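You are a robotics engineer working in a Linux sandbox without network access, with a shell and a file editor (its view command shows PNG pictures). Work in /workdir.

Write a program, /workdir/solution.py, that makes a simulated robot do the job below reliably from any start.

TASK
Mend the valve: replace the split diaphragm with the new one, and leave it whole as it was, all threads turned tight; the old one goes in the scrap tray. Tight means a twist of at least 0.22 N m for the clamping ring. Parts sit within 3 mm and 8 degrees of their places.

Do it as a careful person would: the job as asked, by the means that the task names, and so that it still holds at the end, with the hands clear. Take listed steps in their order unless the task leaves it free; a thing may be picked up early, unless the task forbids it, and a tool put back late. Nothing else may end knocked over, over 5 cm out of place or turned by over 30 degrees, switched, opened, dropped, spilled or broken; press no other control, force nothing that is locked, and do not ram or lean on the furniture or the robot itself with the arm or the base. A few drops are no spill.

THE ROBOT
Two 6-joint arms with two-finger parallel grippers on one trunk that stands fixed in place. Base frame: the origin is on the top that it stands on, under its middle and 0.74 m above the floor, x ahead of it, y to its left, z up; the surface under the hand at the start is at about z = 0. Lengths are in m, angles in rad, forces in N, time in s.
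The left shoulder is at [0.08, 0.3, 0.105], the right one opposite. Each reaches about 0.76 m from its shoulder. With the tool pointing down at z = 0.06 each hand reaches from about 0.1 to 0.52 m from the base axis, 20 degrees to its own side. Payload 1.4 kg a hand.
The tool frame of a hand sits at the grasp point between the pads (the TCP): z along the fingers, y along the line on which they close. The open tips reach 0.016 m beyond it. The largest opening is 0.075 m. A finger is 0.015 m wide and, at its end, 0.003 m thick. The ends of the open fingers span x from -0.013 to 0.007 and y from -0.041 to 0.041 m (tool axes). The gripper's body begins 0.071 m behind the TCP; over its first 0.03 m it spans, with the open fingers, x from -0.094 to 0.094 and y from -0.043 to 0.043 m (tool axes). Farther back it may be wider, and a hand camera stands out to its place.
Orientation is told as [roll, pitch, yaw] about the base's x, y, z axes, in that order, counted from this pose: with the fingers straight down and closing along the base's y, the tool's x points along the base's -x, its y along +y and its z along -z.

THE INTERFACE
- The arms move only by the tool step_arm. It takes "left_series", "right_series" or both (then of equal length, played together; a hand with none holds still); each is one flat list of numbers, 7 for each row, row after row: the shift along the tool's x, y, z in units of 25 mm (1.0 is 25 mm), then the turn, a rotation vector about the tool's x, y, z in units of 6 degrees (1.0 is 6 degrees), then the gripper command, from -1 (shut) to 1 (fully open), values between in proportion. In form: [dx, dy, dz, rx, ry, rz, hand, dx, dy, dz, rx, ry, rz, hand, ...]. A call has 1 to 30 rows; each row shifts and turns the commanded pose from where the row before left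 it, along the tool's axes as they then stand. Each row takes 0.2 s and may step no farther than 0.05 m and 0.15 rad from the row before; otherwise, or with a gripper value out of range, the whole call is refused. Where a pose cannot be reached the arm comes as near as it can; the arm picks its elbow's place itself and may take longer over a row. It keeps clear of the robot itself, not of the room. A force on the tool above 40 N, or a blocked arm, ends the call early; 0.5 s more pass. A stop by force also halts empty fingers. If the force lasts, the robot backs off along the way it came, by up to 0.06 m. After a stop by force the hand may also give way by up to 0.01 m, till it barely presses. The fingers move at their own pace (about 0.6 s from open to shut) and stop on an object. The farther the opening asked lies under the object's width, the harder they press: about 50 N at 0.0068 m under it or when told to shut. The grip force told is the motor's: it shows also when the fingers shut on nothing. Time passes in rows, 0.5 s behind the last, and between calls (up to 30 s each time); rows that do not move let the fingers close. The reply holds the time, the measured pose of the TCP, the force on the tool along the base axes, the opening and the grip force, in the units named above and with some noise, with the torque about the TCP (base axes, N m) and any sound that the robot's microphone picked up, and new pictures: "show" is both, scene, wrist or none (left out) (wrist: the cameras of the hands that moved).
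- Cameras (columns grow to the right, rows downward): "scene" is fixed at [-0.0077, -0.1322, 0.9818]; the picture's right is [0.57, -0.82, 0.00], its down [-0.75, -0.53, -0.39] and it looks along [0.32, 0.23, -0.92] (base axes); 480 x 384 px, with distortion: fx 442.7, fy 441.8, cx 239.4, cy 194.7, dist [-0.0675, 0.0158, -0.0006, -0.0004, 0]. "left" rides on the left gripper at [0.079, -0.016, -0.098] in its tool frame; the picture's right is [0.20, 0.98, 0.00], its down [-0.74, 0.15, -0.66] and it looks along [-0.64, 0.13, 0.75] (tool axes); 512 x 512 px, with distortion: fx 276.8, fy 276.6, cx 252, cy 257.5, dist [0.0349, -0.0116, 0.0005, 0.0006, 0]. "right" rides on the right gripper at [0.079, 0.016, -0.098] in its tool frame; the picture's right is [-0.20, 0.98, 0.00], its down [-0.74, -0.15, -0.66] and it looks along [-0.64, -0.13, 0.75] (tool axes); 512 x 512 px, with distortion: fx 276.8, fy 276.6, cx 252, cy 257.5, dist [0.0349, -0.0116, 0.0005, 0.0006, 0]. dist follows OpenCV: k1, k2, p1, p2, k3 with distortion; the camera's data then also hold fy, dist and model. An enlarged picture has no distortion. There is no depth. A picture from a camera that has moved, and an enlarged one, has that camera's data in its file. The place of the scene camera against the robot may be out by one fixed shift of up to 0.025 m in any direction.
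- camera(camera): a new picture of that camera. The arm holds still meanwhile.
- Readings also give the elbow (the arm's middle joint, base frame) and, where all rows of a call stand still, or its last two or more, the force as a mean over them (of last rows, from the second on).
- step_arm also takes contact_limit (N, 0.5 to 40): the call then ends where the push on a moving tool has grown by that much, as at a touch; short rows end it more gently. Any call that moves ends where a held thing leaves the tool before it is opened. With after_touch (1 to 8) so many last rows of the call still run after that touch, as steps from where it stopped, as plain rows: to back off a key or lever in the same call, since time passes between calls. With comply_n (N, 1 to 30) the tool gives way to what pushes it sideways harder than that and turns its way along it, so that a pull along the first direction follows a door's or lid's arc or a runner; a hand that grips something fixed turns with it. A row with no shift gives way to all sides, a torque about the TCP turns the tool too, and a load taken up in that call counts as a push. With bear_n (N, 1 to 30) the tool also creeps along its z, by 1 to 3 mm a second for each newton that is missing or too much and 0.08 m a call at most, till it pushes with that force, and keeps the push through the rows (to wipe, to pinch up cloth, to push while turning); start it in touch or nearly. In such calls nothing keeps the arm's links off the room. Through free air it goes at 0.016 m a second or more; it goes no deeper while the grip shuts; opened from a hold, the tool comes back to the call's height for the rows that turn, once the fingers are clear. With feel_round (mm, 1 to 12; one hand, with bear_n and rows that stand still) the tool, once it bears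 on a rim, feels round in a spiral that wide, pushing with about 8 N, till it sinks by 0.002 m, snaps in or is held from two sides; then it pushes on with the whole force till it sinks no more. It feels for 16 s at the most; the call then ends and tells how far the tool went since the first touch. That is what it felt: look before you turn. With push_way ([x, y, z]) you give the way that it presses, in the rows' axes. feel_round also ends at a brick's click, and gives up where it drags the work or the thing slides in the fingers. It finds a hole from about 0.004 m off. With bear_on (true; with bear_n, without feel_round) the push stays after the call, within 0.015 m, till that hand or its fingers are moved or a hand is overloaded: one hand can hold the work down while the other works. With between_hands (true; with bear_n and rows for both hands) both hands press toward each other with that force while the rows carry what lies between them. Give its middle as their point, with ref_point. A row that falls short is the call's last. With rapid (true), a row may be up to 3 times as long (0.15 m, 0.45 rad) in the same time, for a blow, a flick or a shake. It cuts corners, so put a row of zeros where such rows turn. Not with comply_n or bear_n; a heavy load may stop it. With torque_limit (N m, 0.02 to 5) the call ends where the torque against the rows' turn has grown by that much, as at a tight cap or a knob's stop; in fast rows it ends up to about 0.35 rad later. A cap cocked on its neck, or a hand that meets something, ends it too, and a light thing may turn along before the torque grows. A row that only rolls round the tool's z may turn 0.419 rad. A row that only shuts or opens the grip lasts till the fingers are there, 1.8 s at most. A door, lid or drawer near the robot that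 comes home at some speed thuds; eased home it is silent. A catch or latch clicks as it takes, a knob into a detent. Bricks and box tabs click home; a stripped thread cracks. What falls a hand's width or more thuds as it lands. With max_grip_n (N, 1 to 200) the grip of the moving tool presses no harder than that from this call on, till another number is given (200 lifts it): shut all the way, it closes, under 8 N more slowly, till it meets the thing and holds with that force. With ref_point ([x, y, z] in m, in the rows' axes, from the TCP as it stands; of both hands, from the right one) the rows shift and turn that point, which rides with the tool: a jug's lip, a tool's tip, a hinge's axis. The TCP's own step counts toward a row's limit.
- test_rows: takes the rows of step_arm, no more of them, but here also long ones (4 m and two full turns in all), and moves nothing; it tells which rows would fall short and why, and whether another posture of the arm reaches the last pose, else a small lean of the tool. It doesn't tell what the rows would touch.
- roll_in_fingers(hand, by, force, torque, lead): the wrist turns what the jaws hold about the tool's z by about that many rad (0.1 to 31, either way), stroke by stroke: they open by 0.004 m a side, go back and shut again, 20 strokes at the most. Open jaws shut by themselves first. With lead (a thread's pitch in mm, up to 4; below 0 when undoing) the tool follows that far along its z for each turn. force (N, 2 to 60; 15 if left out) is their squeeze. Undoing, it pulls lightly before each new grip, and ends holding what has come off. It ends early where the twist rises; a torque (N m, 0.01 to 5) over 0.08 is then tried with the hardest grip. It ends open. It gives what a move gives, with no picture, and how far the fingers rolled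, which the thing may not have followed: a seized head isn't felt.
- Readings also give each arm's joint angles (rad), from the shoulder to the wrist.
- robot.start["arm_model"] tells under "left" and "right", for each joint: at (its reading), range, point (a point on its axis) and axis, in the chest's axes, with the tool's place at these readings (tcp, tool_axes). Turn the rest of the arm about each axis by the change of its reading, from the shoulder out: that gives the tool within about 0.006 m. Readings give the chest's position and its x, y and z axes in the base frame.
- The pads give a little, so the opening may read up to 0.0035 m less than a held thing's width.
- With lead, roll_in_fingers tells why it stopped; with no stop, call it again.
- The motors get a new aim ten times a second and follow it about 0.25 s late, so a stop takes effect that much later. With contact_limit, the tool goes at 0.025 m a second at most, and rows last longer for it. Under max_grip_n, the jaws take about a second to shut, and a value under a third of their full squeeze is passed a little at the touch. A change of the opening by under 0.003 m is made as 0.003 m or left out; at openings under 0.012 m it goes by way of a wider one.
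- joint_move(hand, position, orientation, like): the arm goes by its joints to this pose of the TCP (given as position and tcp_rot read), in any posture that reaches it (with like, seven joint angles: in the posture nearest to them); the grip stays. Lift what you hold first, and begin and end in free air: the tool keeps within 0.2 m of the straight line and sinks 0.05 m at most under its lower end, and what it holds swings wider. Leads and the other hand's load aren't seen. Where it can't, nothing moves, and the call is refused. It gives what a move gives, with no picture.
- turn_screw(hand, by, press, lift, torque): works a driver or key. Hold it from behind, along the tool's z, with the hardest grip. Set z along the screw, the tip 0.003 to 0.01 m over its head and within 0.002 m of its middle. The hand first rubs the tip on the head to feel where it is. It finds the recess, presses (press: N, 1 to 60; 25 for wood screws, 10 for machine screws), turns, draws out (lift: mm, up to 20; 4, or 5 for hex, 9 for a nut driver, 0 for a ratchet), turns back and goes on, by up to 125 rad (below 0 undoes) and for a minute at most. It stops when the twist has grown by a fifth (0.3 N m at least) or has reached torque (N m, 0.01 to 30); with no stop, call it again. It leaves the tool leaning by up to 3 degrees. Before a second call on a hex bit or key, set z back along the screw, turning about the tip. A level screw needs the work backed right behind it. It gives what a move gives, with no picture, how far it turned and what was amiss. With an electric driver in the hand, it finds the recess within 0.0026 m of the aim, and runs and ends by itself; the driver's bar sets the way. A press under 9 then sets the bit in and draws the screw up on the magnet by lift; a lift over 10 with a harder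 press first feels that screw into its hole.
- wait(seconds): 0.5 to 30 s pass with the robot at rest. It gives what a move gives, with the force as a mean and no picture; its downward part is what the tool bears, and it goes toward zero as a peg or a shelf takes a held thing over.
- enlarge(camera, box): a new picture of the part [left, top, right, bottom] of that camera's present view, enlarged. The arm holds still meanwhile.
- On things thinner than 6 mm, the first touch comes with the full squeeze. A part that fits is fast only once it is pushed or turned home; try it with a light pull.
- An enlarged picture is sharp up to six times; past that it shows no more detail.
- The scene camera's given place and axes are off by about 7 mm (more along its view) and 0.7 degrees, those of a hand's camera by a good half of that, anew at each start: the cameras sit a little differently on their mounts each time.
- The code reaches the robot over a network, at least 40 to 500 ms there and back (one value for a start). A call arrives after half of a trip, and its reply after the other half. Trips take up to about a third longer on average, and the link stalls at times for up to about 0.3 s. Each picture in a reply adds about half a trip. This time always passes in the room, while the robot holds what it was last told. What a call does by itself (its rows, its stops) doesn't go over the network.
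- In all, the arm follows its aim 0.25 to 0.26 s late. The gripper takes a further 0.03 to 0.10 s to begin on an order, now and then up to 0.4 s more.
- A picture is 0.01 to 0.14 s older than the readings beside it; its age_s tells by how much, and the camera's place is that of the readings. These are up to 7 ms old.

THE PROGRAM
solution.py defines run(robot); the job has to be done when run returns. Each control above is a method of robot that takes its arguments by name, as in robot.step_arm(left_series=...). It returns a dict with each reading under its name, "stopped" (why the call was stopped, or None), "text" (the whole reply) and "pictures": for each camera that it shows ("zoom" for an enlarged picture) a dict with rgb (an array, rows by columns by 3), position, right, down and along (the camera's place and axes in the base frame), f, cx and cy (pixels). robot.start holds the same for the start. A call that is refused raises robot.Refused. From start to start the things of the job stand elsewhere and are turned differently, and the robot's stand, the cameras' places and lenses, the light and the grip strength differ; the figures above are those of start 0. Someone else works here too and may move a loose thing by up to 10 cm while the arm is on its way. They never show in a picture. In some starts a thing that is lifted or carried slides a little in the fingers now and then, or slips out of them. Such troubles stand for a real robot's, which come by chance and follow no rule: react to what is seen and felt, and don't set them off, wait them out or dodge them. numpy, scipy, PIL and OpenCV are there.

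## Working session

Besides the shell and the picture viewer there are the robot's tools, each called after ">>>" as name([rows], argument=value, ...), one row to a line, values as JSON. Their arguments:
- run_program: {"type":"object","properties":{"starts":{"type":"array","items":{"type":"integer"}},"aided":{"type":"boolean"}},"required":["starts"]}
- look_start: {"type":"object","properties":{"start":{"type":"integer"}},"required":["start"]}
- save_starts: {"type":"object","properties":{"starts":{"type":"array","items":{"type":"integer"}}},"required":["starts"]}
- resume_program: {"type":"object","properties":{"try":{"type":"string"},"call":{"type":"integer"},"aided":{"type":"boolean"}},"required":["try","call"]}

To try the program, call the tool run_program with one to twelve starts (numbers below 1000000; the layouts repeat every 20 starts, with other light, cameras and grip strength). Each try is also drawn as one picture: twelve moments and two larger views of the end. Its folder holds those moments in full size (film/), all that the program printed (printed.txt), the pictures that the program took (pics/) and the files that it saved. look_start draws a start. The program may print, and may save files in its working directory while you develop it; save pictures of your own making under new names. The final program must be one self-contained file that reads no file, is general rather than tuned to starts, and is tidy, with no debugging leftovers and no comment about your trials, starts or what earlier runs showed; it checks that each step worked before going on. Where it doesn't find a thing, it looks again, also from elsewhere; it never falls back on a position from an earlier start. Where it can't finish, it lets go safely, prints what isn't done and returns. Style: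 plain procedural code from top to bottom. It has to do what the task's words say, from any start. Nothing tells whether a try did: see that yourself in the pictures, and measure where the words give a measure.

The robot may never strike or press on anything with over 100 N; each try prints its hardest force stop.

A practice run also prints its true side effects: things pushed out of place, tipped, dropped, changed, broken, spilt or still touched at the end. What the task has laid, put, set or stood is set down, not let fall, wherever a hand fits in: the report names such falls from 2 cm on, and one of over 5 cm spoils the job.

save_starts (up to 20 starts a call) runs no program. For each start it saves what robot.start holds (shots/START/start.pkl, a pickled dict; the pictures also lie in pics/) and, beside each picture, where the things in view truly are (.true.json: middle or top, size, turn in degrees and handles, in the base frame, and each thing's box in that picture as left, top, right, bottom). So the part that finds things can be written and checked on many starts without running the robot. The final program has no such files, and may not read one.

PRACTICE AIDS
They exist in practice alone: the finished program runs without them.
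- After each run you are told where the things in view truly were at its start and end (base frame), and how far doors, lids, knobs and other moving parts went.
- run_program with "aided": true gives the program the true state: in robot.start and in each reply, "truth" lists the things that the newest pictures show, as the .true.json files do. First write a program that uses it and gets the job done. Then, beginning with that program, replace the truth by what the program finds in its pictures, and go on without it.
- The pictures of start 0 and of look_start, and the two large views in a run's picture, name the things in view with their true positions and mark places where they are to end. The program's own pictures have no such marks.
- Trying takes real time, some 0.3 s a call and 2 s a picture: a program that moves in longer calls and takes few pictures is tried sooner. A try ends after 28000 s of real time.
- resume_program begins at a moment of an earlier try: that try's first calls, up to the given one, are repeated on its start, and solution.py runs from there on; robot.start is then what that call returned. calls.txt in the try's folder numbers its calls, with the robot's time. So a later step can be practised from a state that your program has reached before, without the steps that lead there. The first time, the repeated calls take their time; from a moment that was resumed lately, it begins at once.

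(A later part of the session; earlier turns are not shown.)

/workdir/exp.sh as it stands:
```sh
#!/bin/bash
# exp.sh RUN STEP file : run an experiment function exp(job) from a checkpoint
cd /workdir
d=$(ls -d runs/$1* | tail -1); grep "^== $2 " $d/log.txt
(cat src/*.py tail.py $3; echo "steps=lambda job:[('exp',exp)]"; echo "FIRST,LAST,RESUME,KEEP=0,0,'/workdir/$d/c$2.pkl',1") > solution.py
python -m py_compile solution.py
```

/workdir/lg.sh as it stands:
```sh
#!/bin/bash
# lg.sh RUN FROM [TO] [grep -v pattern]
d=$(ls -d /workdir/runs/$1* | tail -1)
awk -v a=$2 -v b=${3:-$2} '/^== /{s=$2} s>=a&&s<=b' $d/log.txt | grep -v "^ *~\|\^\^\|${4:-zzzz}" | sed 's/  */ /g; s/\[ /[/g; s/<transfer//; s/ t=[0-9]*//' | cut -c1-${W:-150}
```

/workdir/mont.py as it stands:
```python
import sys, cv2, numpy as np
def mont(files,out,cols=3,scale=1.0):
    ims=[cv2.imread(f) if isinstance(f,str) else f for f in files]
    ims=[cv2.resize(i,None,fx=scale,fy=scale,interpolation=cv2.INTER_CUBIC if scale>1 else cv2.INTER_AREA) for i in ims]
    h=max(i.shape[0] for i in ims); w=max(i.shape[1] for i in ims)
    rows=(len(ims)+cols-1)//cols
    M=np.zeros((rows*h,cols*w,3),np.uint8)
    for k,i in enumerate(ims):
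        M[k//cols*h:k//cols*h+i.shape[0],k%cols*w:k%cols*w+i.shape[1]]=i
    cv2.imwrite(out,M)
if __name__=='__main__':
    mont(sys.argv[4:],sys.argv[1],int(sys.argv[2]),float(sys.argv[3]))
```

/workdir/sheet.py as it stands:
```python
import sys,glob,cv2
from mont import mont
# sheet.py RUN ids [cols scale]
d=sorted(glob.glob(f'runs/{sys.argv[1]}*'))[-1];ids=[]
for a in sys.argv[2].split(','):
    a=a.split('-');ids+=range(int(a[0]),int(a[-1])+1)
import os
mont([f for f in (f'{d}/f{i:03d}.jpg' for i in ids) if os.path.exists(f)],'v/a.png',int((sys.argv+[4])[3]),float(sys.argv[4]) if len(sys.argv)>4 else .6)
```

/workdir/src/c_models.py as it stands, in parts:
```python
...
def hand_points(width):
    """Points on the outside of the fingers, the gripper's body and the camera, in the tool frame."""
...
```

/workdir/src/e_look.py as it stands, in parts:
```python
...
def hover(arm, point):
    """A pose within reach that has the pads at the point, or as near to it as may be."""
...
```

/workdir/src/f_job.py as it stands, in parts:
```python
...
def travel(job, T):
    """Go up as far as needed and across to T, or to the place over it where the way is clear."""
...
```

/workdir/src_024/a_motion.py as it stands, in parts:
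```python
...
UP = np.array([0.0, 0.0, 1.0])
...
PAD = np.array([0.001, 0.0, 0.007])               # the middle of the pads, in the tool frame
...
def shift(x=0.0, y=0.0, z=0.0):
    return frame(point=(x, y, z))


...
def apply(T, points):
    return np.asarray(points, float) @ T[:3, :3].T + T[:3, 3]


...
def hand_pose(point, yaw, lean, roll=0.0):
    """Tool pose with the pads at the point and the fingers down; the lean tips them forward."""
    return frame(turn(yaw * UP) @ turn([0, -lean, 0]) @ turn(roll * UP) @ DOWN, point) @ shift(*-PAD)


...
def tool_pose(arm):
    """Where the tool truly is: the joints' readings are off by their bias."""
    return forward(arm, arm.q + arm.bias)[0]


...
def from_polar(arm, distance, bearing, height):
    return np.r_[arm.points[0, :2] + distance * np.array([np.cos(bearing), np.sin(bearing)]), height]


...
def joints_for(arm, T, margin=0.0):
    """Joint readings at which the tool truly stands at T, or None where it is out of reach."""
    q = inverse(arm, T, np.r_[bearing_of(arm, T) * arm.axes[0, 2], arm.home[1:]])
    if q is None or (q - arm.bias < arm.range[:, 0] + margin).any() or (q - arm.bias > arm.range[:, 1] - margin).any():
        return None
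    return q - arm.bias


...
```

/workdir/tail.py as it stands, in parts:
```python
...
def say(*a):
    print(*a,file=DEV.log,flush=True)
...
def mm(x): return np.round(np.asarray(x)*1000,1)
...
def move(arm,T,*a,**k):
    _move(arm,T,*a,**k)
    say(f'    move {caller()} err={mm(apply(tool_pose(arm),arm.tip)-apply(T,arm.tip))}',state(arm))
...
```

```bash
cd /workdir && W=170 ./lg.sh 027_start2 7 7 "move descend\|move settle" | head -60
```

```text
== 7 coil off call 65 real 66
 move travel<find err=[1.2 0.6 -0.2] n=66 tip=[341.3 295.7 130.8] F=[-2.1, -0.07, -1.06] Tz=0.0 w=75.0 pull=[1 9 -11 10 -1 -2]
 move travel<find err=[1.1 -1. 0.7] n=67 tip=[215.8 104.6 131.7] F=[1.22, -0.67, 1.01] Tz=0.03 w=75.0 pull=[11 -22 17 -14 -2 -4]
 fit 23 n=68 measure_valve<find share=0.99 at=[213.8 105.1 0.2] tilt=0.001 off=[-1. -0.4 0.2 0.8 0.3 -3. ]
 fit 24 n=69 measure_part<find share=0.73 at=[215. 105.6 59. ] tilt=0.003 off=[0.2 0. -0.1 1. -3.1 0.1]
 move travel<take err=[-0.9 0.7 1.3] n=70 tip=[214.1 106.2 132.3] F=[0.68, -1.22, 0.51] Tz=-0.01 w=55.0 pull=[-10 -17 16 6 7 3]
 fit 25 n=71 measure_valve<take share=1.00 at=[215.6 107.9 -0.8] tilt=0.009 off=[0.8 2.4 -0.8 9.1 0.8 8.3]
 move take err=[-0.1 0.6 0.6] n=72 tip=[214.8 106.1 115.6] F=[0.06, -0.21, 0.78] Tz=-0.01 w=55.0 pull=[-6 12 17 -14 6 13]
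 fit 26 n=73 measure_part<take share=0.92 at=[214.9 105.4 58.9] tilt=0.001 off=[0.1 -0.2 -0. -1.4 -0.6 2453.7]
 PRINT 73 coil off: a pose is out of reach
 relax recover<attempt [] n=74 tip=[214.4 105.8 115.7] F=[-0.61, 0.11, -0.44] Tz=0.02 w=55.0 pull=[-1 -4 2 -4 0 -2]
 move travel<recover err=[1. -0.5 0.3] n=75 tip=[215.4 105.3 131.3] F=[-0.68, 0.82, -1.15] Tz=0.04 w=55.0 pull=[0 -6 -11 9 0 -1]
 move travel<recover err=[-0.5 0.3 0.5] n=76 tip=[213.9 106.1 131.5] F=[-0.71, 0.41, -1.21] Tz=-0.03 w=55.0 pull=[-1 -3 -9 8 -8 9]
 move travel<find err=[-0.4 0. -1.3] n=77 tip=[214.4 105.6 129.7] F=[1.18, -1.22, 0.61] Tz=0.03 w=75.0 pull=[7 -18 11 -10 -13 -15]
 fit 27 n=78 measure_valve<find share=0.98 at=[214. 102.9 0.5] tilt=0.012 off=[-0.7 -2.7 0.5 -12. 0.8 -9.1]
 fit 28 n=79 measure_part<find share=0.76 at=[215. 105.6 58.9] tilt=0.003 off=[0.2 -0. 0. 0.1 -2.8 398.2]
 move travel<take err=[0.4 -1.7 0.7] n=80 tip=[215.3 103.9 131.7] F=[1.28, -0.9, 0.45] Tz=-0.05 w=55.0 pull=[8 -22 18 11 12 17]
 fit 29 n=81 measure_valve<take share=1.00 at=[214.4 107.3 -0.7] tilt=0.014 off=[-0.4 1.7 -0.7 13.6 3.1 -0.1]
 move take err=[-0.2 0.3 -0.5] n=82 tip=[214.8 105.9 114.5] F=[0.48, 0.33, 1.01] Tz=-0.01 w=55.0 pull=[8 9 16 -14 10 10]
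 fit 30 n=83 measure_part<take share=0.85 at=[214.6 105.3 59. ] tilt=0.001 off=[-0.2 -0.3 0.1 -0.7 -1.4 2856.4]
 descend take [] 2.3 n=89 tip=[215. 105. 80.3] F=[0.22, 0.19, 0.91] Tz=0.0 w=55.0 pull=[5 5 22 -18 7 11]
 set_fingers take [0] n=92 tip=[213.7 105.6 77.8] F=[-0.36, -0.16, 1.81] Tz=0.07 w=36.1 pull=[-3 5 10 -15 -5 -9]
 move take err=[-1.3 1.3 -2.9] n=93 tip=[212.4 107. 136.9] F=[-0.81, 1.16, -2.17] Tz=-0.02 w=36.1 pull=[-4 6 -20 8 -5 -4]
 fit 31 n=94 measure_held<take share=0.46 at=[214.2 107.2 117.9] tilt=0.014 off=[1.1 -0.2 -3.3 -14.7 9. -2.1]
 move travel<park err=[-0.4 -0.2 -1.3] n=96 tip=[362.1 377.3 119.7] F=[-1.98, -0.63, -2.55] Tz=-0.02 w=36.1 pull=[-12 8 -15 -11 1 7]
 fit 32 n=98 measure_held<park share=0.56 at=[362. 377.2 119.9] tilt=0.010 off=[-0.1 -0.1 -2.8 0.7 -1.2 -3.2]
 [99 step_arm] {'stopped': 'stopped in row 6 (left hand): the held thing left the tool; the commanded pose is now the measured one', 'stopped in row 6 (left hand)': 'the 
 PRINT 100 coil off: stopped in row 6 (left hand): the held thing left the tool; the commanded pose is now the measured one
 relax recover<attempt [] n=101 tip=[361.3 378.2 51.2] F=[0.1, 0.03, -0.1] Tz=-0.03 w=0.0 pull=[-2 -6 2 -2 -1 -1]
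 set_fingers recover<attempt [0.016] n=102 tip=[363.4 378.9 70.2] F=[0.26, -0.06, -0.15] Tz=-0.01 w=16.0 pull=[-1 -6 2 -1 -1 0]
 move travel<recover err=[0. 0. 0.] n=103 tip=[363.4 378.9 70.2] F=[0.41, -0.14, 0.14] Tz=-0.02 w=16.0 pull=[-1 -6 2 -1 -1 0]
 move travel<find err=[-0.2 0.4 0.9] n=104 tip=[361.1 378.6 102.9] F=[0.01, -0.04, -0.92] Tz=0.0 w=74.6 pull=[1 -17 -13 7 -5 -11]
 fit 33 n=105 measure_part<find share=0.99 at=[356.6 376.1 3.4] tilt=0.005 off=[-4.6 -2.1 -0.6 -5.9 5.2 -2863.5]
 move travel<take err=[-0.8 -0.8 -1.4] n=106 tip=[355.9 375.3 65. ] F=[1.99, 0.19, 0.19] Tz=-0.01 w=55.6 pull=[-9 -17 7 -7 9 10]
 move take err=[1.1 0. 1.7] n=107 tip=[357.9 376.1 61.2] F=[0.18, 0.0, 0.77] Tz=0.0 w=55.6 pull=[-7 12 12 -8 10 8]
 fit 34 n=108 measure_part<take share=0.92 at=[355.6 376.2 2.5] tilt=0.010 off=[-1. 0.1 -0.9 2.6 4.3 -94.6]
 descend take [] 1.2 n=114 tip=[355.1 376.4 22.7] F=[-0.38, -0.13, 0.85] Tz=-0.03 w=55.6 pull=[5 14 9 -15 7 11]
 set_fingers take [0] n=115 tip=[355.5 376. 22.6] F=[0.04, 0.11, 1.95] Tz=-0.02 w=37.1 pull=[4 15 8 -12 8 8]
 move take err=[-1.7 -0.4 -4.4] n=116 tip=[353.8 375.6 43.2] F=[0.09, 0.13, -2.03] Tz=0.01 w=37.1 pull=[5 -22 -26 18 6 8]
 fit 35 n=117 measure_held<take share=0.79 at=[353.3 375.4 23.5] tilt=0.006 off=[-0.5 -0.4 -2.6 -5.5 -10.3 0.1]
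 move travel<park err=[-0.7 -0.6 -3.5] n=118 tip=[352.5 374.8 43.7] F=[-0.17, 0.25, -1.99] Tz=-0.04 w=37.1 pull=[4 -22 -22 16 6 5]
 [119 step_arm] {'stopped': 'stopped in row 6 (left hand): the held thing left the tool; the commanded pose is now the measured one', 'stopped in row 6 (left hand)': 'the
 PRINT 120 coil off: stopped in row 6 (left hand): the held thing left the tool; the commanded pose is now the measured one
 relax recover<attempt [] n=121 tip=[354.8 374.8 55.5] F=[0.06, 0.05, -0.6] Tz=-0.02 w=0.0 pull=[-2 -5 -1 0 1 -2]
 set_fingers recover<attempt [0.016] n=122 tip=[355.8 375.3 75.1] F=[0.45, 0.4, 0.05] Tz=0.01 w=16.0 pull=[-4 -4 -2 1 -1 -2]
 move travel<recover err=[0. 0. 0.] n=123 tip=[355.8 375.3 75.1] F=[0.66, 0.25, -0.28] Tz=-0.01 w=16.0 pull=[-4 -4 -2 1 -1 -2]
 move travel<find err=[-0.2 0.4 0.2] n=124 tip=[354.6 375.2 102.2] F=[-0.2, 0.42, -1.27] Tz=0.07 w=74.6 pull=[8 -17 -22 16 -7 -12]
 fit 36 n=125 measure_part<find share=0.04 at=[344.6 377.9 4.1] tilt=0.000 off=[-10.2 3.1 0.1 -0.1 0. -1047.2]
 PRINT 125 coil: it is not seen where it was
 move travel<hunt err=[-0.7 0.3 3.7] n=126 tip=[325. 367.7 153.7] F=[-0.48, -0.22, -0.7] Tz=0.04 w=74.6 pull=[5 -14 -11 5 -8 -4]
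 fit 37 n=127 hunt<find share=0.22 at=[484.9 339.6 0.2] tilt=0.001 off=[270. 104.8 0.2 -0.8 -0. -0. ]
 move travel<hunt err=[-1.5 0.8 0.3] n=128 tip=[245.3 405.7 150.3] F=[1.28, 0.48, 0.85] Tz=-0.01 w=74.6 pull=[-3 -17 18 2 -3 17]
 fit 38 n=129 hunt<find share=0.55 at=[495.4 285.2 1.8] tilt=0.001 off=[280.6 50.4 1.8 1.3 0.7 3141.6]
 move travel<hunt err=[0. 1.4 -0.2] n=130 tip=[274.2 298.3 149.8] F=[0.77, 0.06, 0.49] Tz=-0.02 w=74.6 pull=[14 -11 10 -11 6 11]
 fit 39 n=131 hunt<find share=0.22 at=[237.1 453.1 4.1] tilt=0.003 off=[22.3 218.3 4.1 -4.1 0.9 3141.6]
 move travel<hunt err=[1.5 0.4 2.9] n=132 tip=[370.3 473.7 152.9] F=[-2.08, -1.39, -1.36] Tz=0.0 w=74.6 pull=[-9 11 -1 0 0 -2]
 fit 40 n=133 hunt<find share=0.45 at=[374. 354.3 3.3] tilt=0.000 off=[159.2 119.5 3.3 -0.4 0.2 1570.8]
 move travel<hunt err=[-0.1 -2.7 -1.4] n=134 tip=[414. 292.1 148.6] F=[0.66, 0.1, 0.82] Tz=0.01 w=74.6 pull=[6 4 16 -11 -6 7]
 fit 41 n=135 hunt<find share=0.18 at=[374.9 499.3 0.2] tilt=0.000 off=[160.1 264.5 0.2 0.1 -0. 0. ]
 move travel<hunt err=[1.1 0.3 -0.9] n=136 tip=[229.9 343.2 149.1] F=[1.14, -0.26, 0.5] Tz=0.02 w=74.6 pull=[-10 -8 8 14 4 -7]
```

View /workdir/runs/027_start2/film.png

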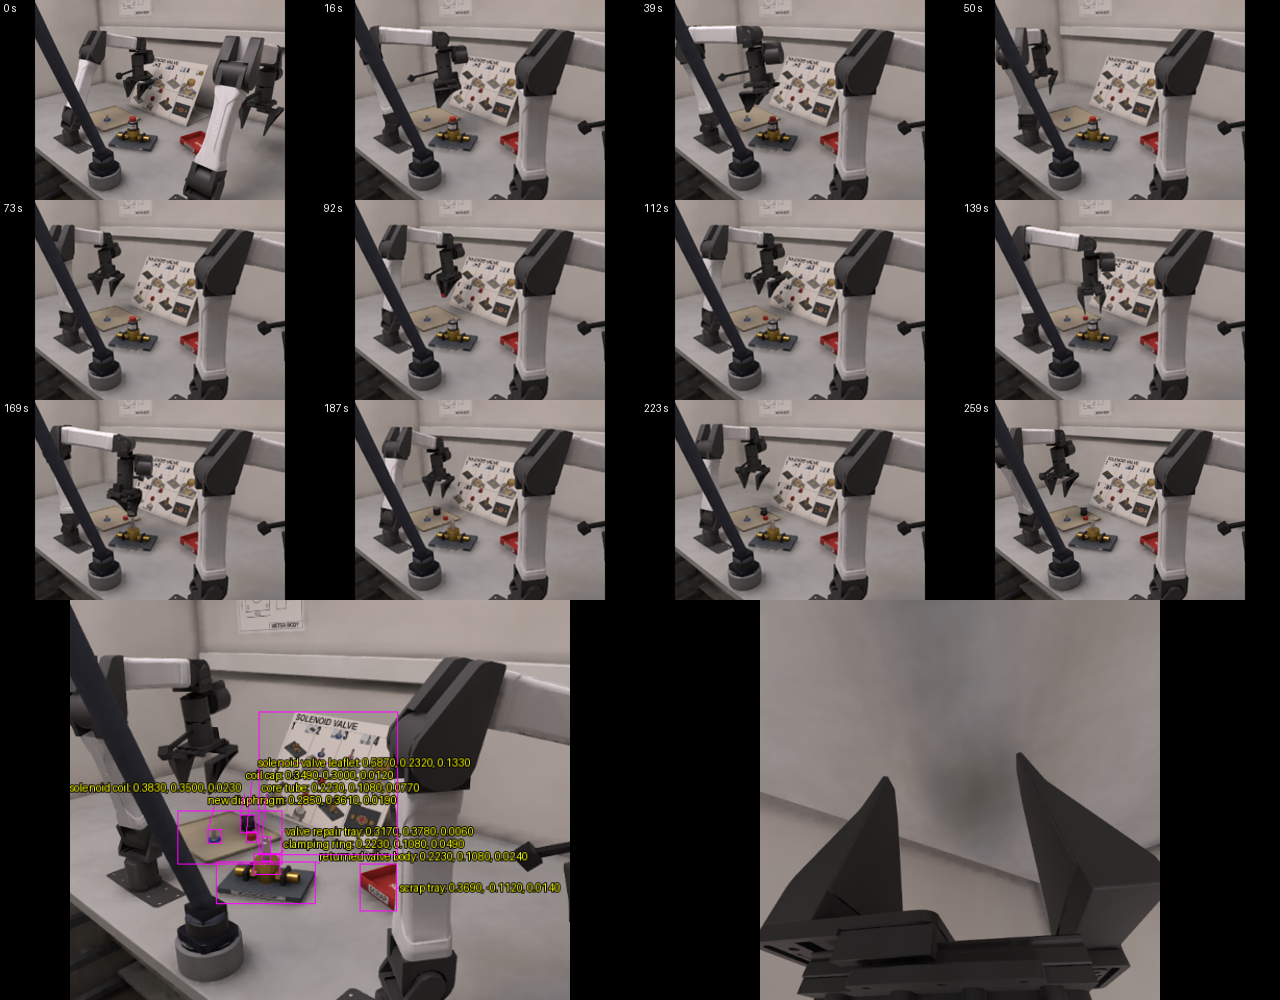

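```bash
cd /workdir && W=140 ./lg.sh 027_start2 3 3 "move " ; python sheet.py 027_start2 24,26,28,30,31,33,36,37,38,40 5 0.5
```

```text
== 3 coil call 24 real 22
 fit 12 n=26 measure_valve<find share=1.00 at=[214.6 106.1 -0.1] tilt=0.003 off=[-0.2 0.6 -0.1 1.3 2.7 2.1]
 fit 13 n=27 measure_part<find share=0.66 at=[214.9 105.6 59.1] tilt=0.003 off=[0.1 0.1 0.1 5.3 -0.2 -3123.5]
```

View /workdir/v/a.png

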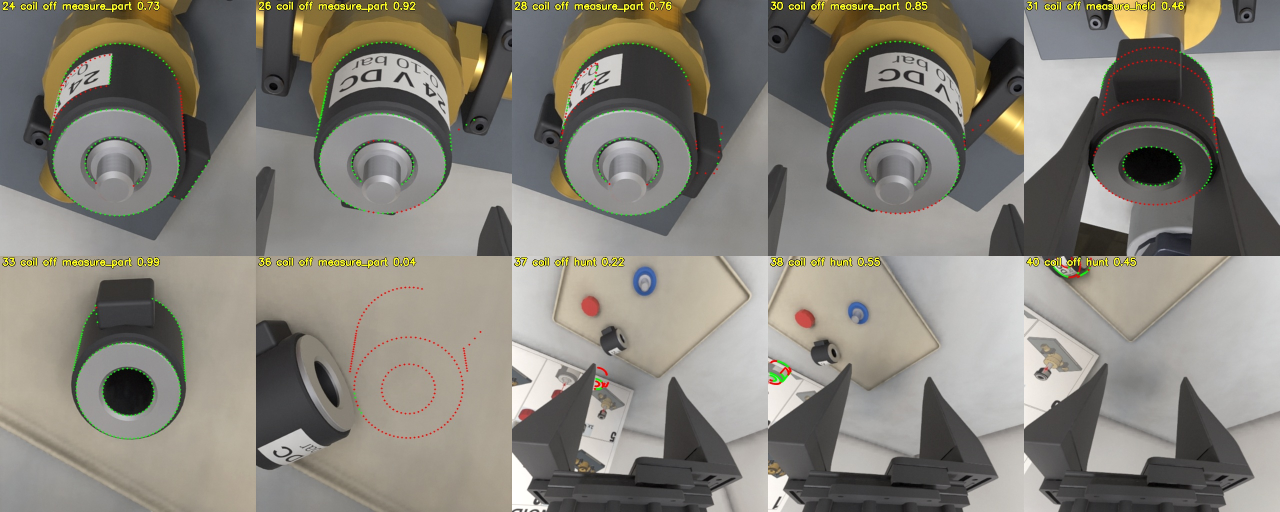

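```bash
cd /workdir && W=150 ./lg.sh 027_start3 15 15 "move \|relax\|set_fingers release\|bear" | head -40; echo; W=150 ./lg.sh 027_start4 9 9 "move travel\|move settle" | head -40
```

```text
== 15 tighten call 360 real 401
 fit 73 n=363 measure_valve<approach_ring share=0.99 at=[282.3 114.5 -0.4] tilt=0.001 off=[0.8 -0.2 -0.4 1.4 0. -1.2]
 fit 74 n=365 measure_valve<approach_ring share=1.00 at=[280.1 114.8 -0.4] tilt=0.001 off=[-1.3 0.1 -0.4 0.5 -0.7 -0.7]
 descend approach_ring<tighten_ring [] 0.8 n=369 tip=[279.7 115.8 52.8] F=[-0.16, 0.04, 0.76] Tz=0.02 w=62.2 pull=[8 23 1 1 -6 3]
 twist 0.013 roll=-0.396 n=373 tip=[280.8 114.9 51.8] F=[1.38, -1.43, 0.38] Tz=0.03 w=62.2 pull=[13 -29 13 -6 -8 -2]
 set_fingers grip_ring<tighten_ring [0, 15] n=376 tip=[279.5 112.8 53.6] F=[1.6, -0.61, 0.02] Tz=-0.01 w=49.7 pull=[10 -17 5 19 -5 11]
 twist 0.050 roll=-1.209 n=381 tip=[282. 115.1 53.3] F=[0.78, -0.93, 2.32] Tz=0.05 w=49.8 pull=[11 -15 14 -8 -4 -7]
 set_fingers grip_ring<tighten_ring [0, 15] n=389 tip=[280.9 113.7 52.3] F=[1.2, -0.37, 0.78] Tz=0.05 w=49.7 pull=[10 -17 10 2 6 13]
 twist 0.055 roll=-1.202 n=394 tip=[281.7 114.3 51.5] F=[1.16, -1.24, 2.52] Tz=0.05 w=49.7 pull=[9 -13 13 -1 4 -11]
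 set_fingers grip_ring<tighten_ring [0, 15] n=401 tip=[280.8 113.7 53.8] F=[0.73, 0.13, -0.4] Tz=0.01 w=49.1 pull=[11 -15 -17 17 -11 12]
 twist 0.060 roll=-1.203 n=406 tip=[281.6 114.6 52.7] F=[0.1, -1.18, 1.98] Tz=0.07 w=49.1 pull=[12 -17 14 -6 8 -12]
 set_fingers grip_ring<tighten_ring [0, 15] n=414 tip=[281. 114.1 51.1] F=[-1.67, 0.58, -0.06] Tz=-0.01 w=49.6 pull=[2 10 -22 0 5 8]
 twist 0.048 roll=-1.191 n=419 tip=[282.1 115.5 51. ] F=[0.01, -0.26, 3.3] Tz=0.05 w=49.6 pull=[6 -11 8 -5 -7 -20]
 set_fingers grip_ring<tighten_ring [0, 15] n=424 tip=[281.5 114.3 51.7] F=[1.56, -1.6, 0.65] Tz=0.0 w=49.7 pull=[1 -17 3 3 -11 13]
 twist 0.068 roll=-1.209 n=429 tip=[281.8 114.7 51. ] F=[1.81, -1.63, 2.45] Tz=0.07 w=49.7 pull=[8 -11 6 -2 -12 -12]
 set_fingers grip_ring<tighten_ring [0, 15] n=434 tip=[280.7 113.5 51.8] F=[1.56, -1.53, 0.47] Tz=-0.03 w=49.1 pull=[-1 -17 3 2 -10 9]
 twist 0.043 roll=-1.196 n=439 tip=[282. 115.5 51. ] F=[0.14, -0.27, 2.61] Tz=0.05 w=49.0 pull=[10 -14 12 -8 -16 -18]
 set_fingers grip_ring<tighten_ring [0, 15] n=444 tip=[280.9 113.6 51.7] F=[1.48, -1.56, 0.66] Tz=-0.04 w=49.3 pull=[0 -19 1 6 -7 11]
 twist 0.253 roll=-1.179 n=449 tip=[282.2 115.5 50.1] F=[1.99, -1.33, 2.53] Tz=0.27 w=49.8 pull=[10 -12 5 4 -2 -35]
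 set_fingers grip_ring<tighten_ring [0, 200] n=454 tip=[280.8 113.8 52.5] F=[1.49, -1.39, 0.89] Tz=-0.06 w=49.1 pull=[-1 -20 4 3 -9 11]
 twist 0.258 roll=1.287 n=458 tip=[279.5 112.7 51.9] F=[-2.39, 2.02, 0.07] Tz=0.31 w=49.1 pull=[12 15 -30 19 -5 -22]
 twist 0.308 roll=1.284 n=462 tip=[279.4 112.5 52. ] F=[-2.41, 3.84, -0.17] Tz=0.33 w=49.1 pull=[15 14 -26 16 -6 -27]
 twist 0.273 roll=1.275 n=466 tip=[279.2 112.6 52. ] F=[-2.13, 4.01, -0.01] Tz=0.26 w=49.1 pull=[17 15 -27 17 -6 -25]
 twist 0.315 roll=1.269 n=470 tip=[279.4 112.5 52. ] F=[-2.01, 3.39, -0.02] Tz=0.34 w=49.1 pull=[17 14 -26 17 -7 -30]
 twist 0.388 roll=1.262 n=474 tip=[279.2 112.7 52. ] F=[-3.27, 3.12, 0.21] Tz=0.39 w=49.1 pull=[18 15 -27 17 -6 -32]
 fit 75 n=479 measure_valve<check_seated share=0.99 at=[283.1 115.8 1. ] tilt=0.002 off=[1.6 1.1 1. -1.2 -1. 2.6]
 fit 76 n=480 measure_part<check_seated share=0.46 at=[278.9 116.2 43.4] tilt=0.002 off=[-2.5 1.5 -1.9 -1.2 -2.1 0.1]
 PRINT 480 tighten: it does not sit in its place
 fit 77 n=485 measure_valve<approach_ring share=1.00 at=[281.5 114.1 -0.9] tilt=0.003 off=[0. -0.5 -0.9 0.1 3.1 0.1]
 fit 78 n=487 measure_valve<approach_ring share=1.00 at=[281. 115. 0.2] tilt=0.002 off=[-0.4 0.3 0.2 -0.1 -2.4 -0.4]
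 descend approach_ring<tighten_ring [] 2.0 n=490 tip=[280.7 115.3 54. ] F=[0.03, -0.44, 0.67] Tz=0.04 w=63.1 pull=[3 15 7 -4 6 0]
 twist 0.020 roll=-0.398 n=494 tip=[279.5 115.4 52.1] F=[1.7, -1.0, 0.33] Tz=0.02 w=63.1 pull=[6 -15 -1 3 -10 -9]
 set_fingers grip_ring<tighten_ring [0, 15] n=496 tip=[280.5 113.5 52.6] F=[1.42, -1.38, 0.43] Tz=-0.08 w=49.6 pull=[0 -11 -4 6 -8 9]
 [497 step_arm] {'stopped': 'stopped in row 21 (left hand): the held thing left the tool; the commanded pose is now the measured one', 'stopped in row
 PRINT 498 tighten: stopped in row 21 (left hand): the held thing left the tool; the commanded pose is now the measured one
 set_fingers recover<attempt [0.016] n=500 tip=[294.4 84.2 51.6] F=[-0.89, 0.66, -0.61] Tz=0.01 w=16.0 pull=[0 3 -12 6 -4 3]
 fit 79 n=504 measure_valve<approach_ring share=1.00 at=[281.4 116. 0.3] tilt=0.002 off=[-0. 1.3 0.3 1.2 -1.1 3.9]
 fit 80 n=506 measure_valve<approach_ring share=1.00 at=[280.7 114.4 -0.5] tilt=0.002 off=[-0.7 -0.3 -0.5 -1.3 0.9 -3.3]
 descend approach_ring<tighten_ring [] 2.1 n=510 tip=[281.7 115.1 54.1] F=[0.17, -0.01, 0.59] Tz=0.0 w=62.4 pull=[-2 7 15 -11 -11 -9]
 twist 0.015 roll=-0.401 n=514 tip=[281.5 114.7 53.6] F=[1.62, -1.38, 0.14] Tz=0.0 w=62.4 pull=[8 -23 14 -11 -7 -9]

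== 9 ring off call 167 real 226
 fit 34 n=170 measure_valve<find share=0.98 at=[344.5 201. 0. ] tilt=0.005 off=[0. -1.1 0. -4.8 0.4 1.2]
 fit 35 n=171 measure_part<find share=0.68 at=[344.3 202. 45.7] tilt=0.007 off=[-0.2 -0.1 6.7 -1.4 -6.7 0.2]
 fit 36 n=173 measure_valve<take share=0.99 at=[345. 202.7 0.4] tilt=0.002 off=[0.5 0.7 0.4 0.3 -2.2 0. ]
 move take err=[0.3 -1.3 2.7] n=174 tip=[344.5 200.7 86.4] F=[0.18, 0.37, 0.94] Tz=0.0 w=67.0 pull=[4 25 3 -11 8 4]
 fit 37 n=175 measure_part<take share=0.72 at=[343.2 201.9 44.9] tilt=0.002 off=[-1.3 -0.2 -0.8 0.4 -2.3 0. ]
 move descend<take err=[0.5 -0.5 -0.6] n=178 tip=[343.6 201.4 70.6] F=[-0.14, 0.05, 0.51] Tz=0.03 w=67.0 pull=[4 19 5 -8 -9 -1]
 move descend<take err=[0.2 0.2 -0.4] n=179 tip=[343.3 202.1 58.3] F=[-0.03, -0.13, 0.9] Tz=-0.01 w=67.0 pull=[5 18 7 -11 8 12]
 descend take [] 1.4 n=179 tip=[343.3 202.1 58.3] F=[-0.03, -0.13, 0.9] Tz=-0.01 w=67.0 pull=[5 18 7 -11 8 12]
 set_fingers take [0] n=180 tip=[343.5 202.7 58. ] F=[0.28, 0.06, 2.8] Tz=-0.02 w=49.2 pull=[7 18 6 -10 8 11]
 move take err=[-0.3 1.1 -2.8] n=181 tip=[343.2 203.7 131.3] F=[-1.73, 0.87, -2.92] Tz=0.0 w=49.2 pull=[9 19 -34 11 6 14]
 fit 38 n=182 measure_held<take share=0.99 at=[343.1 203.3 117.8] tilt=0.007 off=[0.1 -0.5 -3.4 3. -3.1 -0. ]
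 fit 39 n=185 measure_held<park share=0.98 at=[350.6 528.5 119.9] tilt=0.008 off=[0.1 0.1 -3.1 0.1 -1.3 -0. ]
 move park err=[1.3 1.9 2.5] n=187 tip=[351.3 526.9 18.5] F=[0.14, 0.27, -0.36] Tz=-0.03 w=49.2 pull=[12 14 10 -8 8 13]
 move descend<park err=[0.9 0.6 -0.2] n=188 tip=[350.9 525.6 13.4] F=[0.11, 0.53, -0.83] Tz=-0.02 w=49.2 pull=[9 11 11 -6 -20 0]
 move descend<park err=[2. 1.7 4.2] n=189 tip=[352. 526.7 12.6] F=[-0.01, 0.19, -0.7] Tz=0.01 w=49.2 pull=[9 7 21 -14 -13 2]
 descend park [] 8.6 n=189 tip=[352. 526.7 12.6] F=[-0.01, 0.19, -0.7] Tz=0.01 w=49.2 pull=[9 7 21 -14 -13 2]
 PRINT 189 ring off: something is in the way
 relax recover<attempt [] n=190 tip=[351.3 527.1 12.7] F=[-0.6, -0.6, -1.64] Tz=-0.02 w=49.2 pull=[7 -9 2 -8 -5 6]
 fit 40 n=195 measure_held<park share=0.99 at=[350.2 523.9 79.6] tilt=0.001 off=[-0. -0. -3. -0.5 -0.4 -0. ]
 move park err=[1.9 2.1 1.1] n=197 tip=[351.9 527.1 17.1] F=[0.25, 0.53, -0.35] Tz=0.01 w=49.2 pull=[10 6 24 -14 -15 1]
 move descend<park err=[0.9 0.9 1.2] n=198 tip=[350.9 525.9 13.3] F=[1.41, 1.32, -1.21] Tz=-0.08 w=49.2 pull=[8 -36 28 -18 -18 14]
 move descend<park err=[-0.4 0. 1.1] n=199 tip=[349.6 525. 9.4] F=[1.45, 1.65, 0.53] Tz=-0.01 w=49.2 pull=[8 -26 22 -17 -16 12]
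 move descend<park err=[-0.6 -0.2 4.3] n=200 tip=[349.4 524.8 8.7] F=[-0.11, 1.02, 3.62] Tz=-0.01 w=49.2 pull=[8 12 31 -31 -16 13]
 descend park [] 4.7 n=200 tip=[349.4 524.8 8.7] F=[-0.11, 1.02, 3.62] Tz=-0.01 w=49.2 pull=[8 12 31 -31 -16 13]
 relax let_go<park [] n=201 tip=[348.7 525.9 9.3] F=[-0.54, -0.24, 1.36] Tz=0.01 w=49.2 pull=[8 -9 -1 -1 -5 8]
 set_fingers let_go<park [0.065] n=202 tip=[348.3 526.3 23. ] F=[-0.47, -0.18, -0.44] Tz=-0.02 w=65.2 pull=[8 -10 0 -1 -5 8]
 move let_go<park err=[2.2 0.5 3.5] n=203 tip=[350.5 526.8 54.6] F=[-0.03, -0.03, -1.36] Tz=0.01 w=65.2 pull=[4 -32 -5 2 -7 6]
 fit 41 n=204 measure_part<park share=0.73 at=[349. 526. 9.2] tilt=0.010 off=[0.4 0.1 -0.1 10.1 1. -0. ]
```

```bash
cd /workdir && W=150 ./lg.sh 027_start4 14 14 "move \|relax" | head -40;  W=150 ./lg.sh 027_start4 16 16 "move \|relax\|measure_valve" | head -30; W=150 ./lg.sh 027_start1 7 7 "move \|relax\|measure_valve" | head -8; W=150 ./lg.sh 027_start1 17 17 "move t\|relax\|measure_valve\|move se" | tail -16
```

```text
== 14 ring on call 328 real 358
 fit 68 n=330 measure_part<find share=0.77 at=[347.9 528.3 8.9] tilt=0.023 off=[-1.1 2.3 -0.3 12.7 0.7 0. ]
 fit 69 n=333 measure_part<take share=0.86 at=[348.3 527. 9.1] tilt=0.027 off=[0.4 -1.3 0.2 3.6 1.5 -0. ]
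 descend take [] 5.4 n=338 tip=[349.6 527.6 26.5] F=[0.17, 0.42, 0.78] Tz=-0.01 w=67.0 pull=[11 17 19 -14 -14 9]
 PRINT 338 ring on: the fingers met something on the way down
 fit 70 n=343 measure_part<find share=0.78 at=[349.7 526. 8.9] tilt=0.028 off=[1.4 -1. -0.2 1. -0.7 -0. ]
 fit 71 n=346 measure_part<take share=0.88 at=[348.8 526. 7.8] tilt=0.028 off=[-0.9 -0. -1.1 -0.4 3.4 0.1]
 descend take [] 3.0 n=351 tip=[349.1 525.9 22.8] F=[-0.21, 0.0, 0.77] Tz=-0.01 w=67.0 pull=[10 21 20 -19 6 14]
 set_fingers take [0] n=355 tip=[349.2 525.8 21. ] F=[-0.15, 0.51, 1.48] Tz=-0.02 w=49.2 pull=[9 13 15 2 9 13]
 fit 72 n=357 measure_held<take share=0.97 at=[347.4 524.1 29. ] tilt=0.029 off=[-0.1 -0.7 -2.7 0.4 2.2 0. ]
 fit 73 n=360 measure_held<put_on share=0.98 at=[342.9 204. 120.5] tilt=0.006 off=[-0.1 0.1 -2.9 2.2 0.2 -0. ]
 fit 74 n=361 measure_valve<put_on share=1.00 at=[343.9 200.8 0.2] tilt=0.002 off=[-0.6 -1.2 0.2 -0.4 -1.6 -2.7]
 descend put_on [] 5.5 n=380 tip=[344. 203.3 44.5] F=[0.41, -1.17, 5.98] Tz=-0.06 w=49.2 pull=[0 25 16 -24 -11 14]
 set_fingers let_go<put_on [0.065] n=382 tip=[345. 203.7 58.1] F=[0.92, -0.45, -0.07] Tz=0.06 w=65.2 pull=[7 -4 -5 -2 -2 7]
 fit 75 n=384 measure_valve<check_seated share=1.00 at=[344.4 202.7 0.1] tilt=0.001 off=[-0.1 0.7 0.1 0.4 0.8 1.5]
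 fit 76 n=385 measure_part<check_seated share=0.41 at=[341.5 202.8 48. ] tilt=0.002 off=[-3. 0.7 2.7 -1. -1.6 -0. ]
 PRINT 385 ring on: it does not sit in its place
 fit 77 n=390 measure_valve<find share=1.00 at=[344.7 201.8 -0.5] tilt=0.002 off=[0.2 -0.2 -0.5 1.7 0. -1.3]
 fit 78 n=391 measure_part<find share=0.68 at=[344.1 202.1 46. ] tilt=0.005 off=[-0.4 0.1 -2.1 -2.1 -5. 0.1]
 fit 79 n=393 measure_valve<take share=0.99 at=[345.2 204. 0.1] tilt=0.000 off=[0.7 1.9 0.1 -0.2 -0.1 3.9]
 fit 80 n=395 measure_part<take share=0.71 at=[343.1 201.1 45.5] tilt=0.004 off=[-1.4 -0.9 -0.5 -2.6 -2.7 0. ]
 descend take [] 1.2 n=399 tip=[344.7 201.2 58.7] F=[0.22, -0.03, 1.11] Tz=-0.01 w=67.0 pull=[10 23 11 -13 8 2]
 set_fingers take [0] n=401 tip=[342.1 200.7 57.8] F=[-0.15, 0.84, 1.1] Tz=-0.01 w=49.2 pull=[10 20 6 3 -6 15]
 fit 81 n=403 measure_held<take share=0.98 at=[342. 200.4 117.3] tilt=0.005 off=[-0.4 -0.3 -3.4 1.2 -1.9 -0. ]
 fit 82 n=405 measure_held<put_on share=0.98 at=[343.4 202.4 120.2] tilt=0.003 off=[0. -0. -3. -0.4 0.4 0. ]
 fit 83 n=406 measure_valve<put_on share=1.00 at=[344.2 201.9 -0.1] tilt=0.001 off=[-0.3 -0.1 -0.1 -0.1 1. 0.2]
 descend put_on [] 6.1 n=425 tip=[343.5 201.6 45.1] F=[-0.18, -1.38, 5.73] Tz=0.0 w=49.2 pull=[2 24 19 -34 13 -4]
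 set_fingers let_go<put_on [0.065] n=427 tip=[343.3 201.7 58.4] F=[-0.42, -0.09, -0.25] Tz=0.0 w=65.2 pull=[6 -1 -7 -7 2 7]
 fit 84 n=429 measure_valve<check_seated share=1.00 at=[343.9 201. 0.6] tilt=0.003 off=[-0.6 -1. 0.6 -3.2 -0.8 -1. ]
 fit 85 n=430 measure_part<check_seated share=0.69 at=[344.1 202.2 45.6] tilt=0.003 off=[-0.4 0.1 0. -1.7 -3. 0. ]
== 16 coil on call 561 real 609
 fit 90 n=564 measure_part<find share=0.77 at=[278.3 479.6 6.4] tilt=0.023 off=[-0.1 1.6 -0.5 -6. 16.7 -833.4]
 fit 91 n=567 measure_part<take share=0.78 at=[278.2 477.9 6.2] tilt=0.022 off=[-0.1 -1.7 -0.1 7.4 -13.8 823.8]
 descend take [] -1.6 n=573 tip=[278.3 477.9 23.6] F=[-0.43, 0.23, 1.03] Tz=0.0 w=55.0 pull=[10 1 32 -20 10 14]
 set_fingers take [0] n=574 tip=[278.5 477.7 23.6] F=[-0.05, 0.61, 3.24] Tz=0.0 w=37.4 pull=[7 2 30 -17 7 12]
 fit 92 n=576 measure_held<take share=0.67 at=[280.7 479. 30.9] tilt=0.029 off=[-0.4 -0.7 -2.8 3.8 6.7 20.7]
 fit 93 n=579 measure_held<put_on share=0.66 at=[345. 204.4 121.3] tilt=0.003 off=[-0.2 -0. -2.8 1.5 1.1 0.6]
 descend put_on [] 0.7 n=594 tip=[343.8 201.8 59.7] F=[1.2, 0.62, 4.71] Tz=-0.03 w=37.3 pull=[11 12 29 -25 8 19]
 set_fingers let_go<put_on [0.0534] n=596 tip=[344.8 202.8 77.3] F=[-0.06, -0.2, -0.52] Tz=0.03 w=53.3 pull=[10 -15 11 -10 2 9]
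 fit 96 n=599 measure_part<check_seated share=0.92 at=[345. 202.3 59.1] tilt=0.001 off=[0.5 0.2 -1.2 1.5 1. 2457.1]
 PRINT 599 coil on: it does not sit in its place
 fit 98 n=605 measure_part<find share=0.72 at=[345. 202.2 59.2] tilt=0.001 off=[0.5 0.2 0.1 0.4 0.4 -37.1]
 fit 100 n=609 measure_part<take share=0.80 at=[345.2 201.9 58.3] tilt=0.001 off=[0.7 -0.2 -0.9 1. 1.3 1738.2]
 PRINT 609 coil on: a pose is out of reach
 fit 102 n=615 measure_part<find share=0.73 at=[345.1 202.2 59.2] tilt=0.000 off=[0.6 0.2 0.8 0.3 0.2 -37.5]
 fit 104 n=619 measure_part<take share=0.79 at=[345. 202.3 59.1] tilt=0.001 off=[0.6 0.2 -0.1 0.6 0.3 1689. ]
 PRINT 619 coil on: a pose is out of reach
 fit 106 n=625 measure_part<find share=0.72 at=[345.1 202.2 59.2] tilt=0.001 off=[0.6 0.1 0.2 0.4 0.4 -37.4]
 fit 108 n=629 measure_part<take share=0.80 at=[345.1 202.1 59. ] tilt=0.001 off=[0.6 0. -0.2 -0.6 -0.5 1691. ]
 PRINT 629 coil on: a pose is out of reach
 fit 110 n=635 measure_part<find share=0.72 at=[345.1 202.2 59.2] tilt=0.001 off=[0.6 0.1 0.2 0.4 0.4 -37.6]
 fit 112 n=639 measure_part<take share=0.76 at=[344.6 201.6 59.4] tilt=0.001 off=[0.1 -0.4 0.2 0.2 1.2 -13.7]
 descend take [] 0.8 n=644 tip=[344.1 201.6 79.3] F=[0.41, -0.22, 0.88] Tz=0.06 w=55.0 pull=[7 4 29 -24 -7 6]
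 set_fingers take [0] n=645 tip=[344.2 201.4 79.2] F=[0.72, -0.53, 3.16] Tz=0.01 w=37.2 pull=[7 4 30 -24 -7 6]
 fit 113 n=647 measure_held<take share=0.64 at=[344.2 201.6 118.8] tilt=0.015 off=[-1.2 -0.6 -3. 1.3 8.3 6.6]
 fit 114 n=649 measure_held<put_on share=0.63 at=[344.8 202.3 118.7] tilt=0.003 off=[0.5 0. -3.4 -2.4 -2.4 5.3]
 descend put_on [] -0.3 n=662 tip=[343.7 202.6 58.7] F=[1.33, -1.01, 8.17] Tz=-0.02 w=37.2 pull=[7 5 47 -44 11 7]
 set_fingers let_go<put_on [0.0534] n=664 tip=[343.7 202.4 79.1] F=[0.12, -0.11, -0.04] Tz=0.03 w=53.2 pull=[13 -9 10 -9 5 14]
 fit 117 n=667 measure_part<check_seated share=0.70 at=[344.6 202.7 59.2] tilt=0.002 off=[0.1 0.6 0.3 0.5 1.9 -6. ]
== 7 coil off call 59 real 61
 fit 24 n=63 measure_part<find share=0.76 at=[262.7 124.8 59. ] tilt=0.001 off=[0.2 -0. -0.1 1.4 0.3 -0.3]
 fit 26 n=67 measure_part<take share=0.73 at=[262.9 125. 59. ] tilt=0.002 off=[0.4 0.2 -0.1 -1.5 -0.4 -833.9]
 descend take [] 1.5 n=72 tip=[263.6 125. 79.5] F=[-0.25, -0.15, 0.53] Tz=0.03 w=55.5 pull=[-4 16 11 -9 -10 -10]
 set_fingers take [0] n=73 tip=[265.5 125.6 79.3] F=[0.14, 0.18, 2.88] Tz=0.03 w=41.8 pull=[-1 14 13 -7 -14 -6]
 PRINT 73 coil off: the fingers did not close on it
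 set_fingers recover<attempt [0.0578] n=75 tip=[265.7 125.7 79.8] F=[-0.63, 0.59, -0.6] Tz=-0.06 w=58.0 pull=[-1 1 -4 1 -3 1]
 fit 28 n=80 measure_part<find share=0.78 at=[262.7 124.7 59. ] tilt=0.002 off=[0.1 -0.2 0. 2. 0.3 -46.8]
 fit 90 n=526 measure_held<put_on share=0.94 at=[258.7 124.1 124.1] tilt=0.015 off=[-0.1 0.1 -2.8 -0.8 -7.9 0.1]
 move put_on err=[-3.3 1.2 -0.1] n=528 tip=[259.2 126. 109.9] F=[0.04, 0.28, 0.31] Tz=0.02 w=24.8 pull=[7 21 12 -18 12 -6]
 move descend<put_on err=[-0.2 0. -0.4] n=533 tip=[262.3 124.9 103.4] F=[0.21, -0.55, 0.93] Tz=0.05 w=24.8 pull=[5 15 14 -14 0 -5]
 move descend<put_on err=[-0. 0.5 1.6] n=534 tip=[262.5 125.3 99. ] F=[0.15, -0.76, 2.53] Tz=0.02 w=24.8 pull=[7 15 21 -22 11 0]
 [535 step_arm] {'heard': 'snap'}
 move descend<put_on err=[0.1 -0.3 4.6] n=535 tip=[262.6 124.5 97.6] F=[1.17, -0.8, 8.37] Tz=-0.03 w=24.8 pull=[7 16 31 -31 -1 14]
 descend put_on [] 0.6 n=535 tip=[262.6 124.5 97.6] F=[1.17, -0.8, 8.37] Tz=-0.03 w=24.8 pull=[7 16 31 -31 -1 14]
 bear press_home<put_on [10] n=536 tip=[261.9 124.6 96.3] F=[0.26, 0.5, 12.8] Tz=-0.06 w=24.8 pull=[5 48 37 -39 1 12]
 bear press_home<put_on [15] n=537 tip=[261.7 124.3 95.8] F=[0.71, 0.33, 18.73] Tz=-0.09 w=24.8 pull=[4 63 55 -56 2 11]
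 bear press_home<put_on [20] n=538 tip=[262.1 124.8 95.1] F=[-0.09, 0.47, 22.41] Tz=-0.1 w=24.5 pull=[6 81 65 -67 4 12]
 bear press_home<put_on [25] n=539 tip=[260.7 126. 92.9] F=[-0.08, 0.25, 27.37] Tz=-0.06 w=24.5 pull=[6 94 76 -83 7 11]
 bear press_home<put_on [30] n=540 tip=[260.5 125.7 90.4] F=[0.46, 0.06, 30.71] Tz=-0.14 w=24.5 pull=[5 107 90 -95 9 9]
 PRINT 540 The cap was pressed with 30 N, but no snap was heard.
 set_fingers let_go<put_on [0.0411] n=542 tip=[263.1 124.9 107.4] F=[-0.31, 0.49, 0.6] Tz=-0.01 w=41.5 pull=[5 17 11 -12 3 7]
 move let_go<put_on err=[1. -0.4 0.1] n=543 tip=[264.1 124.6 131.6] F=[-1.25, 1.2, -1.3] Tz=0.0 w=41.5 pull=[5 20 -20 8 1 7]
 fit 93 n=545 measure_part<check_seated share=0.91 at=[262.5 124.9 98.2] tilt=0.000 off=[-0.1 0. 0.8 -0.4 0.1 0. ]
```

```bash
cd /workdir && cat > x1.py <<'EOF'
def exp(job):
    arm=job.arm;arm.opening=0.05
    b=1.15;P=from_polar(arm,0.27,b,0.0)
    travel(job,hover(arm,P+0.12*UP))
    for side,leans in ((1,(0,0.5,0.65,0.8,0.95,1.1)),(-1,(0,0.5,0.65,0.8,0.95,1.1,1.3))):
        move(arm,hand_pose(P+0.12*UP,b+side*np.pi/2,0))
        for l in leans:
            T=hand_pose(P,b+side*np.pi/2,side*l)
            hs=[h for h in (0.1,0.06,0.03,0.0) if joints_for(arm,shift(z=h)@T) is not None]
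            if len(hs)<4: say('LEAN',side,l,'reach',hs);continue
            move(arm,shift(z=0.10)@T)
            low=-apply(T,hand_points(0.05))[:,2].min()
            h=min(0.1,low+0.035);move(arm,shift(z=h)@T,speed=0.05)
            f0=arm.reply['left_mean force'][2]
            while h>-0.01:
                h-=0.004;move(arm,shift(z=h)@T,speed=0.03,free=False)
                f=arm.reply['left_mean force'][2]
                if f-f0>3: break
            say('LEAN',side,l,'pad z',mm(apply(tool_pose(arm),PAD)[2]),'model',mm(low),'F',f,f0,'torque',arm.reply['left_wrist_torque'],np.round(arm.q,2))
            if l in(0.8,1.1): arm.robot.camera(camera='scene')
            move(arm,shift(z=0.10)@T)
        move(arm,hand_pose(P+0.12*UP,b+side*np.pi/2,0))
EOF
./exp.sh 020 6 x1.py
```

```text
== 6 cap off call 31 real 28
```

>>> resume_program(try="020_start0", call=31, aided=true)

```text
start 0: the program ran to its end; ended at 302 s after 122 calls; force stops 0; side effects: none; picture: runs/028_start0/film.png
truly, at the start (base frame, m): returned valve body middle [0.198, 0.054, 0.024], turned -145.0 degrees; new diaphragm middle [0.281, 0.202, 0.019], turned 41.0 degrees; solenoid coil middle [0.2, 0.051, 0.077], turned -145.0 degrees; clamping ring middle [0.198, 0.054, 0.049], turned -145.0 degrees; coil cap middle [0.198, 0.054, 0.104], turned -145.0 degrees; scrap tray top [0.306, -0.139, 0.004], turned -61.0 degrees; valve repair tray middle [0.298, 0.293, 0.006], turned -94.0 degrees; scrap tray middle [0.306, -0.139, 0.014], turned -61.0 degrees; solenoid valve leaflet middle [0.603, 0.131, 0.133], turned -94.0 degrees
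truly, at the end (base frame, m): returned valve body middle [0.198, 0.054, 0.024], turned -145.0 degrees; new diaphragm middle [0.281, 0.202, 0.019], turned 41.0 degrees; solenoid coil middle [0.2, 0.051, 0.077], turned -145.0 degrees; clamping ring middle [0.198, 0.054, 0.049], turned -145.0 degrees; coil cap middle [0.198, 0.054, 0.104], turned -145.0 degrees; scrap tray top [0.306, -0.139, 0.004], turned -61.0 degrees; valve repair tray middle [0.298, 0.293, 0.006], turned -94.0 degrees; scrap tray middle [0.306, -0.139, 0.014], turned -61.0 degrees
calls 153 real 63
```

```bash
cd /workdir && grep LEAN runs/028*/log.txt; tail -5 runs/028*/log.txt | cut -c1-200
```

```text
LEAN 1 0 pad z 7.6 model 9.0 F 6.53 0.91 torque [-0.13, 0.12, -0.03] [-1.32  0.1   2.16  0.91  1.53  1.44]
LEAN 1 0.5 pad z 10.7 model 10.8 F 7.38 0.93 torque [0.15, -0.06, -0.05] [-0.99  0.12  2.12  1.01  2.02  1.78]
LEAN 1 0.65 pad z 11.2 model 10.8 F 6.61 1.1 torque [0.16, -0.08, 0.01] [-0.9   0.19  2.09  1.08  2.16  1.91]
LEAN 1 0.8 pad z 12.1 model 17.7 F 5.2 0.95 torque [0.13, -0.06, -0.09] [-0.82  0.27  2.05  1.18  2.28  2.05]
LEAN 1 0.95 reach []
LEAN 1 1.1 reach []
LEAN -1 0 pad z 9.3 model 9.0 F 5.86 0.63 torque [0.09, -0.03, 0.0] [-0.98  0.1   2.16  0.92  1.53 -1.38]
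LEAN -1 0.5 pad z 13.9 model 14.6 F 4.49 0.63 torque [0.06, -0.04, -0.06] [-0.72  0.32  2.07  1.01  1.99 -1.06]
LEAN -1 0.65 pad z 14.6 model 15.6 F 5.57 0.68 torque [0.06, -0.1, -0.05] [-0.67  0.42  2.03  1.06  2.11 -0.96]
LEAN -1 0.8 pad z 26.4 model 16.3 F 5.53 0.63 torque [-0.11, -0.6, -0.07] [-0.62  0.51  1.97  1.18  2.21 -0.85]
LEAN -1 0.95 pad z 43.3 model 31.9 F 5.75 0.62 torque [-0.09, -0.74, -0.18] [-0.59  0.59  1.9   1.34  2.3  -0.72]
LEAN -1 1.1 reach [0.06, 0.03, 0.0]
LEAN -1 1.3 reach [0.0]
LEAN -1 1.1 reach [0.06, 0.03, 0.0]
LEAN -1 1.3 reach [0.0]
    move exp<attempt err=[1.2 1.4 0.2] n=153 t=302 tip=[171.6 547.7 120.2] F=[1.29, 1.25, 0.62] Tz=-0.01 w=50.2 pull=[-12  -7   5  -6 -14 -17]
end call 153
  PRINT 153 calls 153 real 63
```

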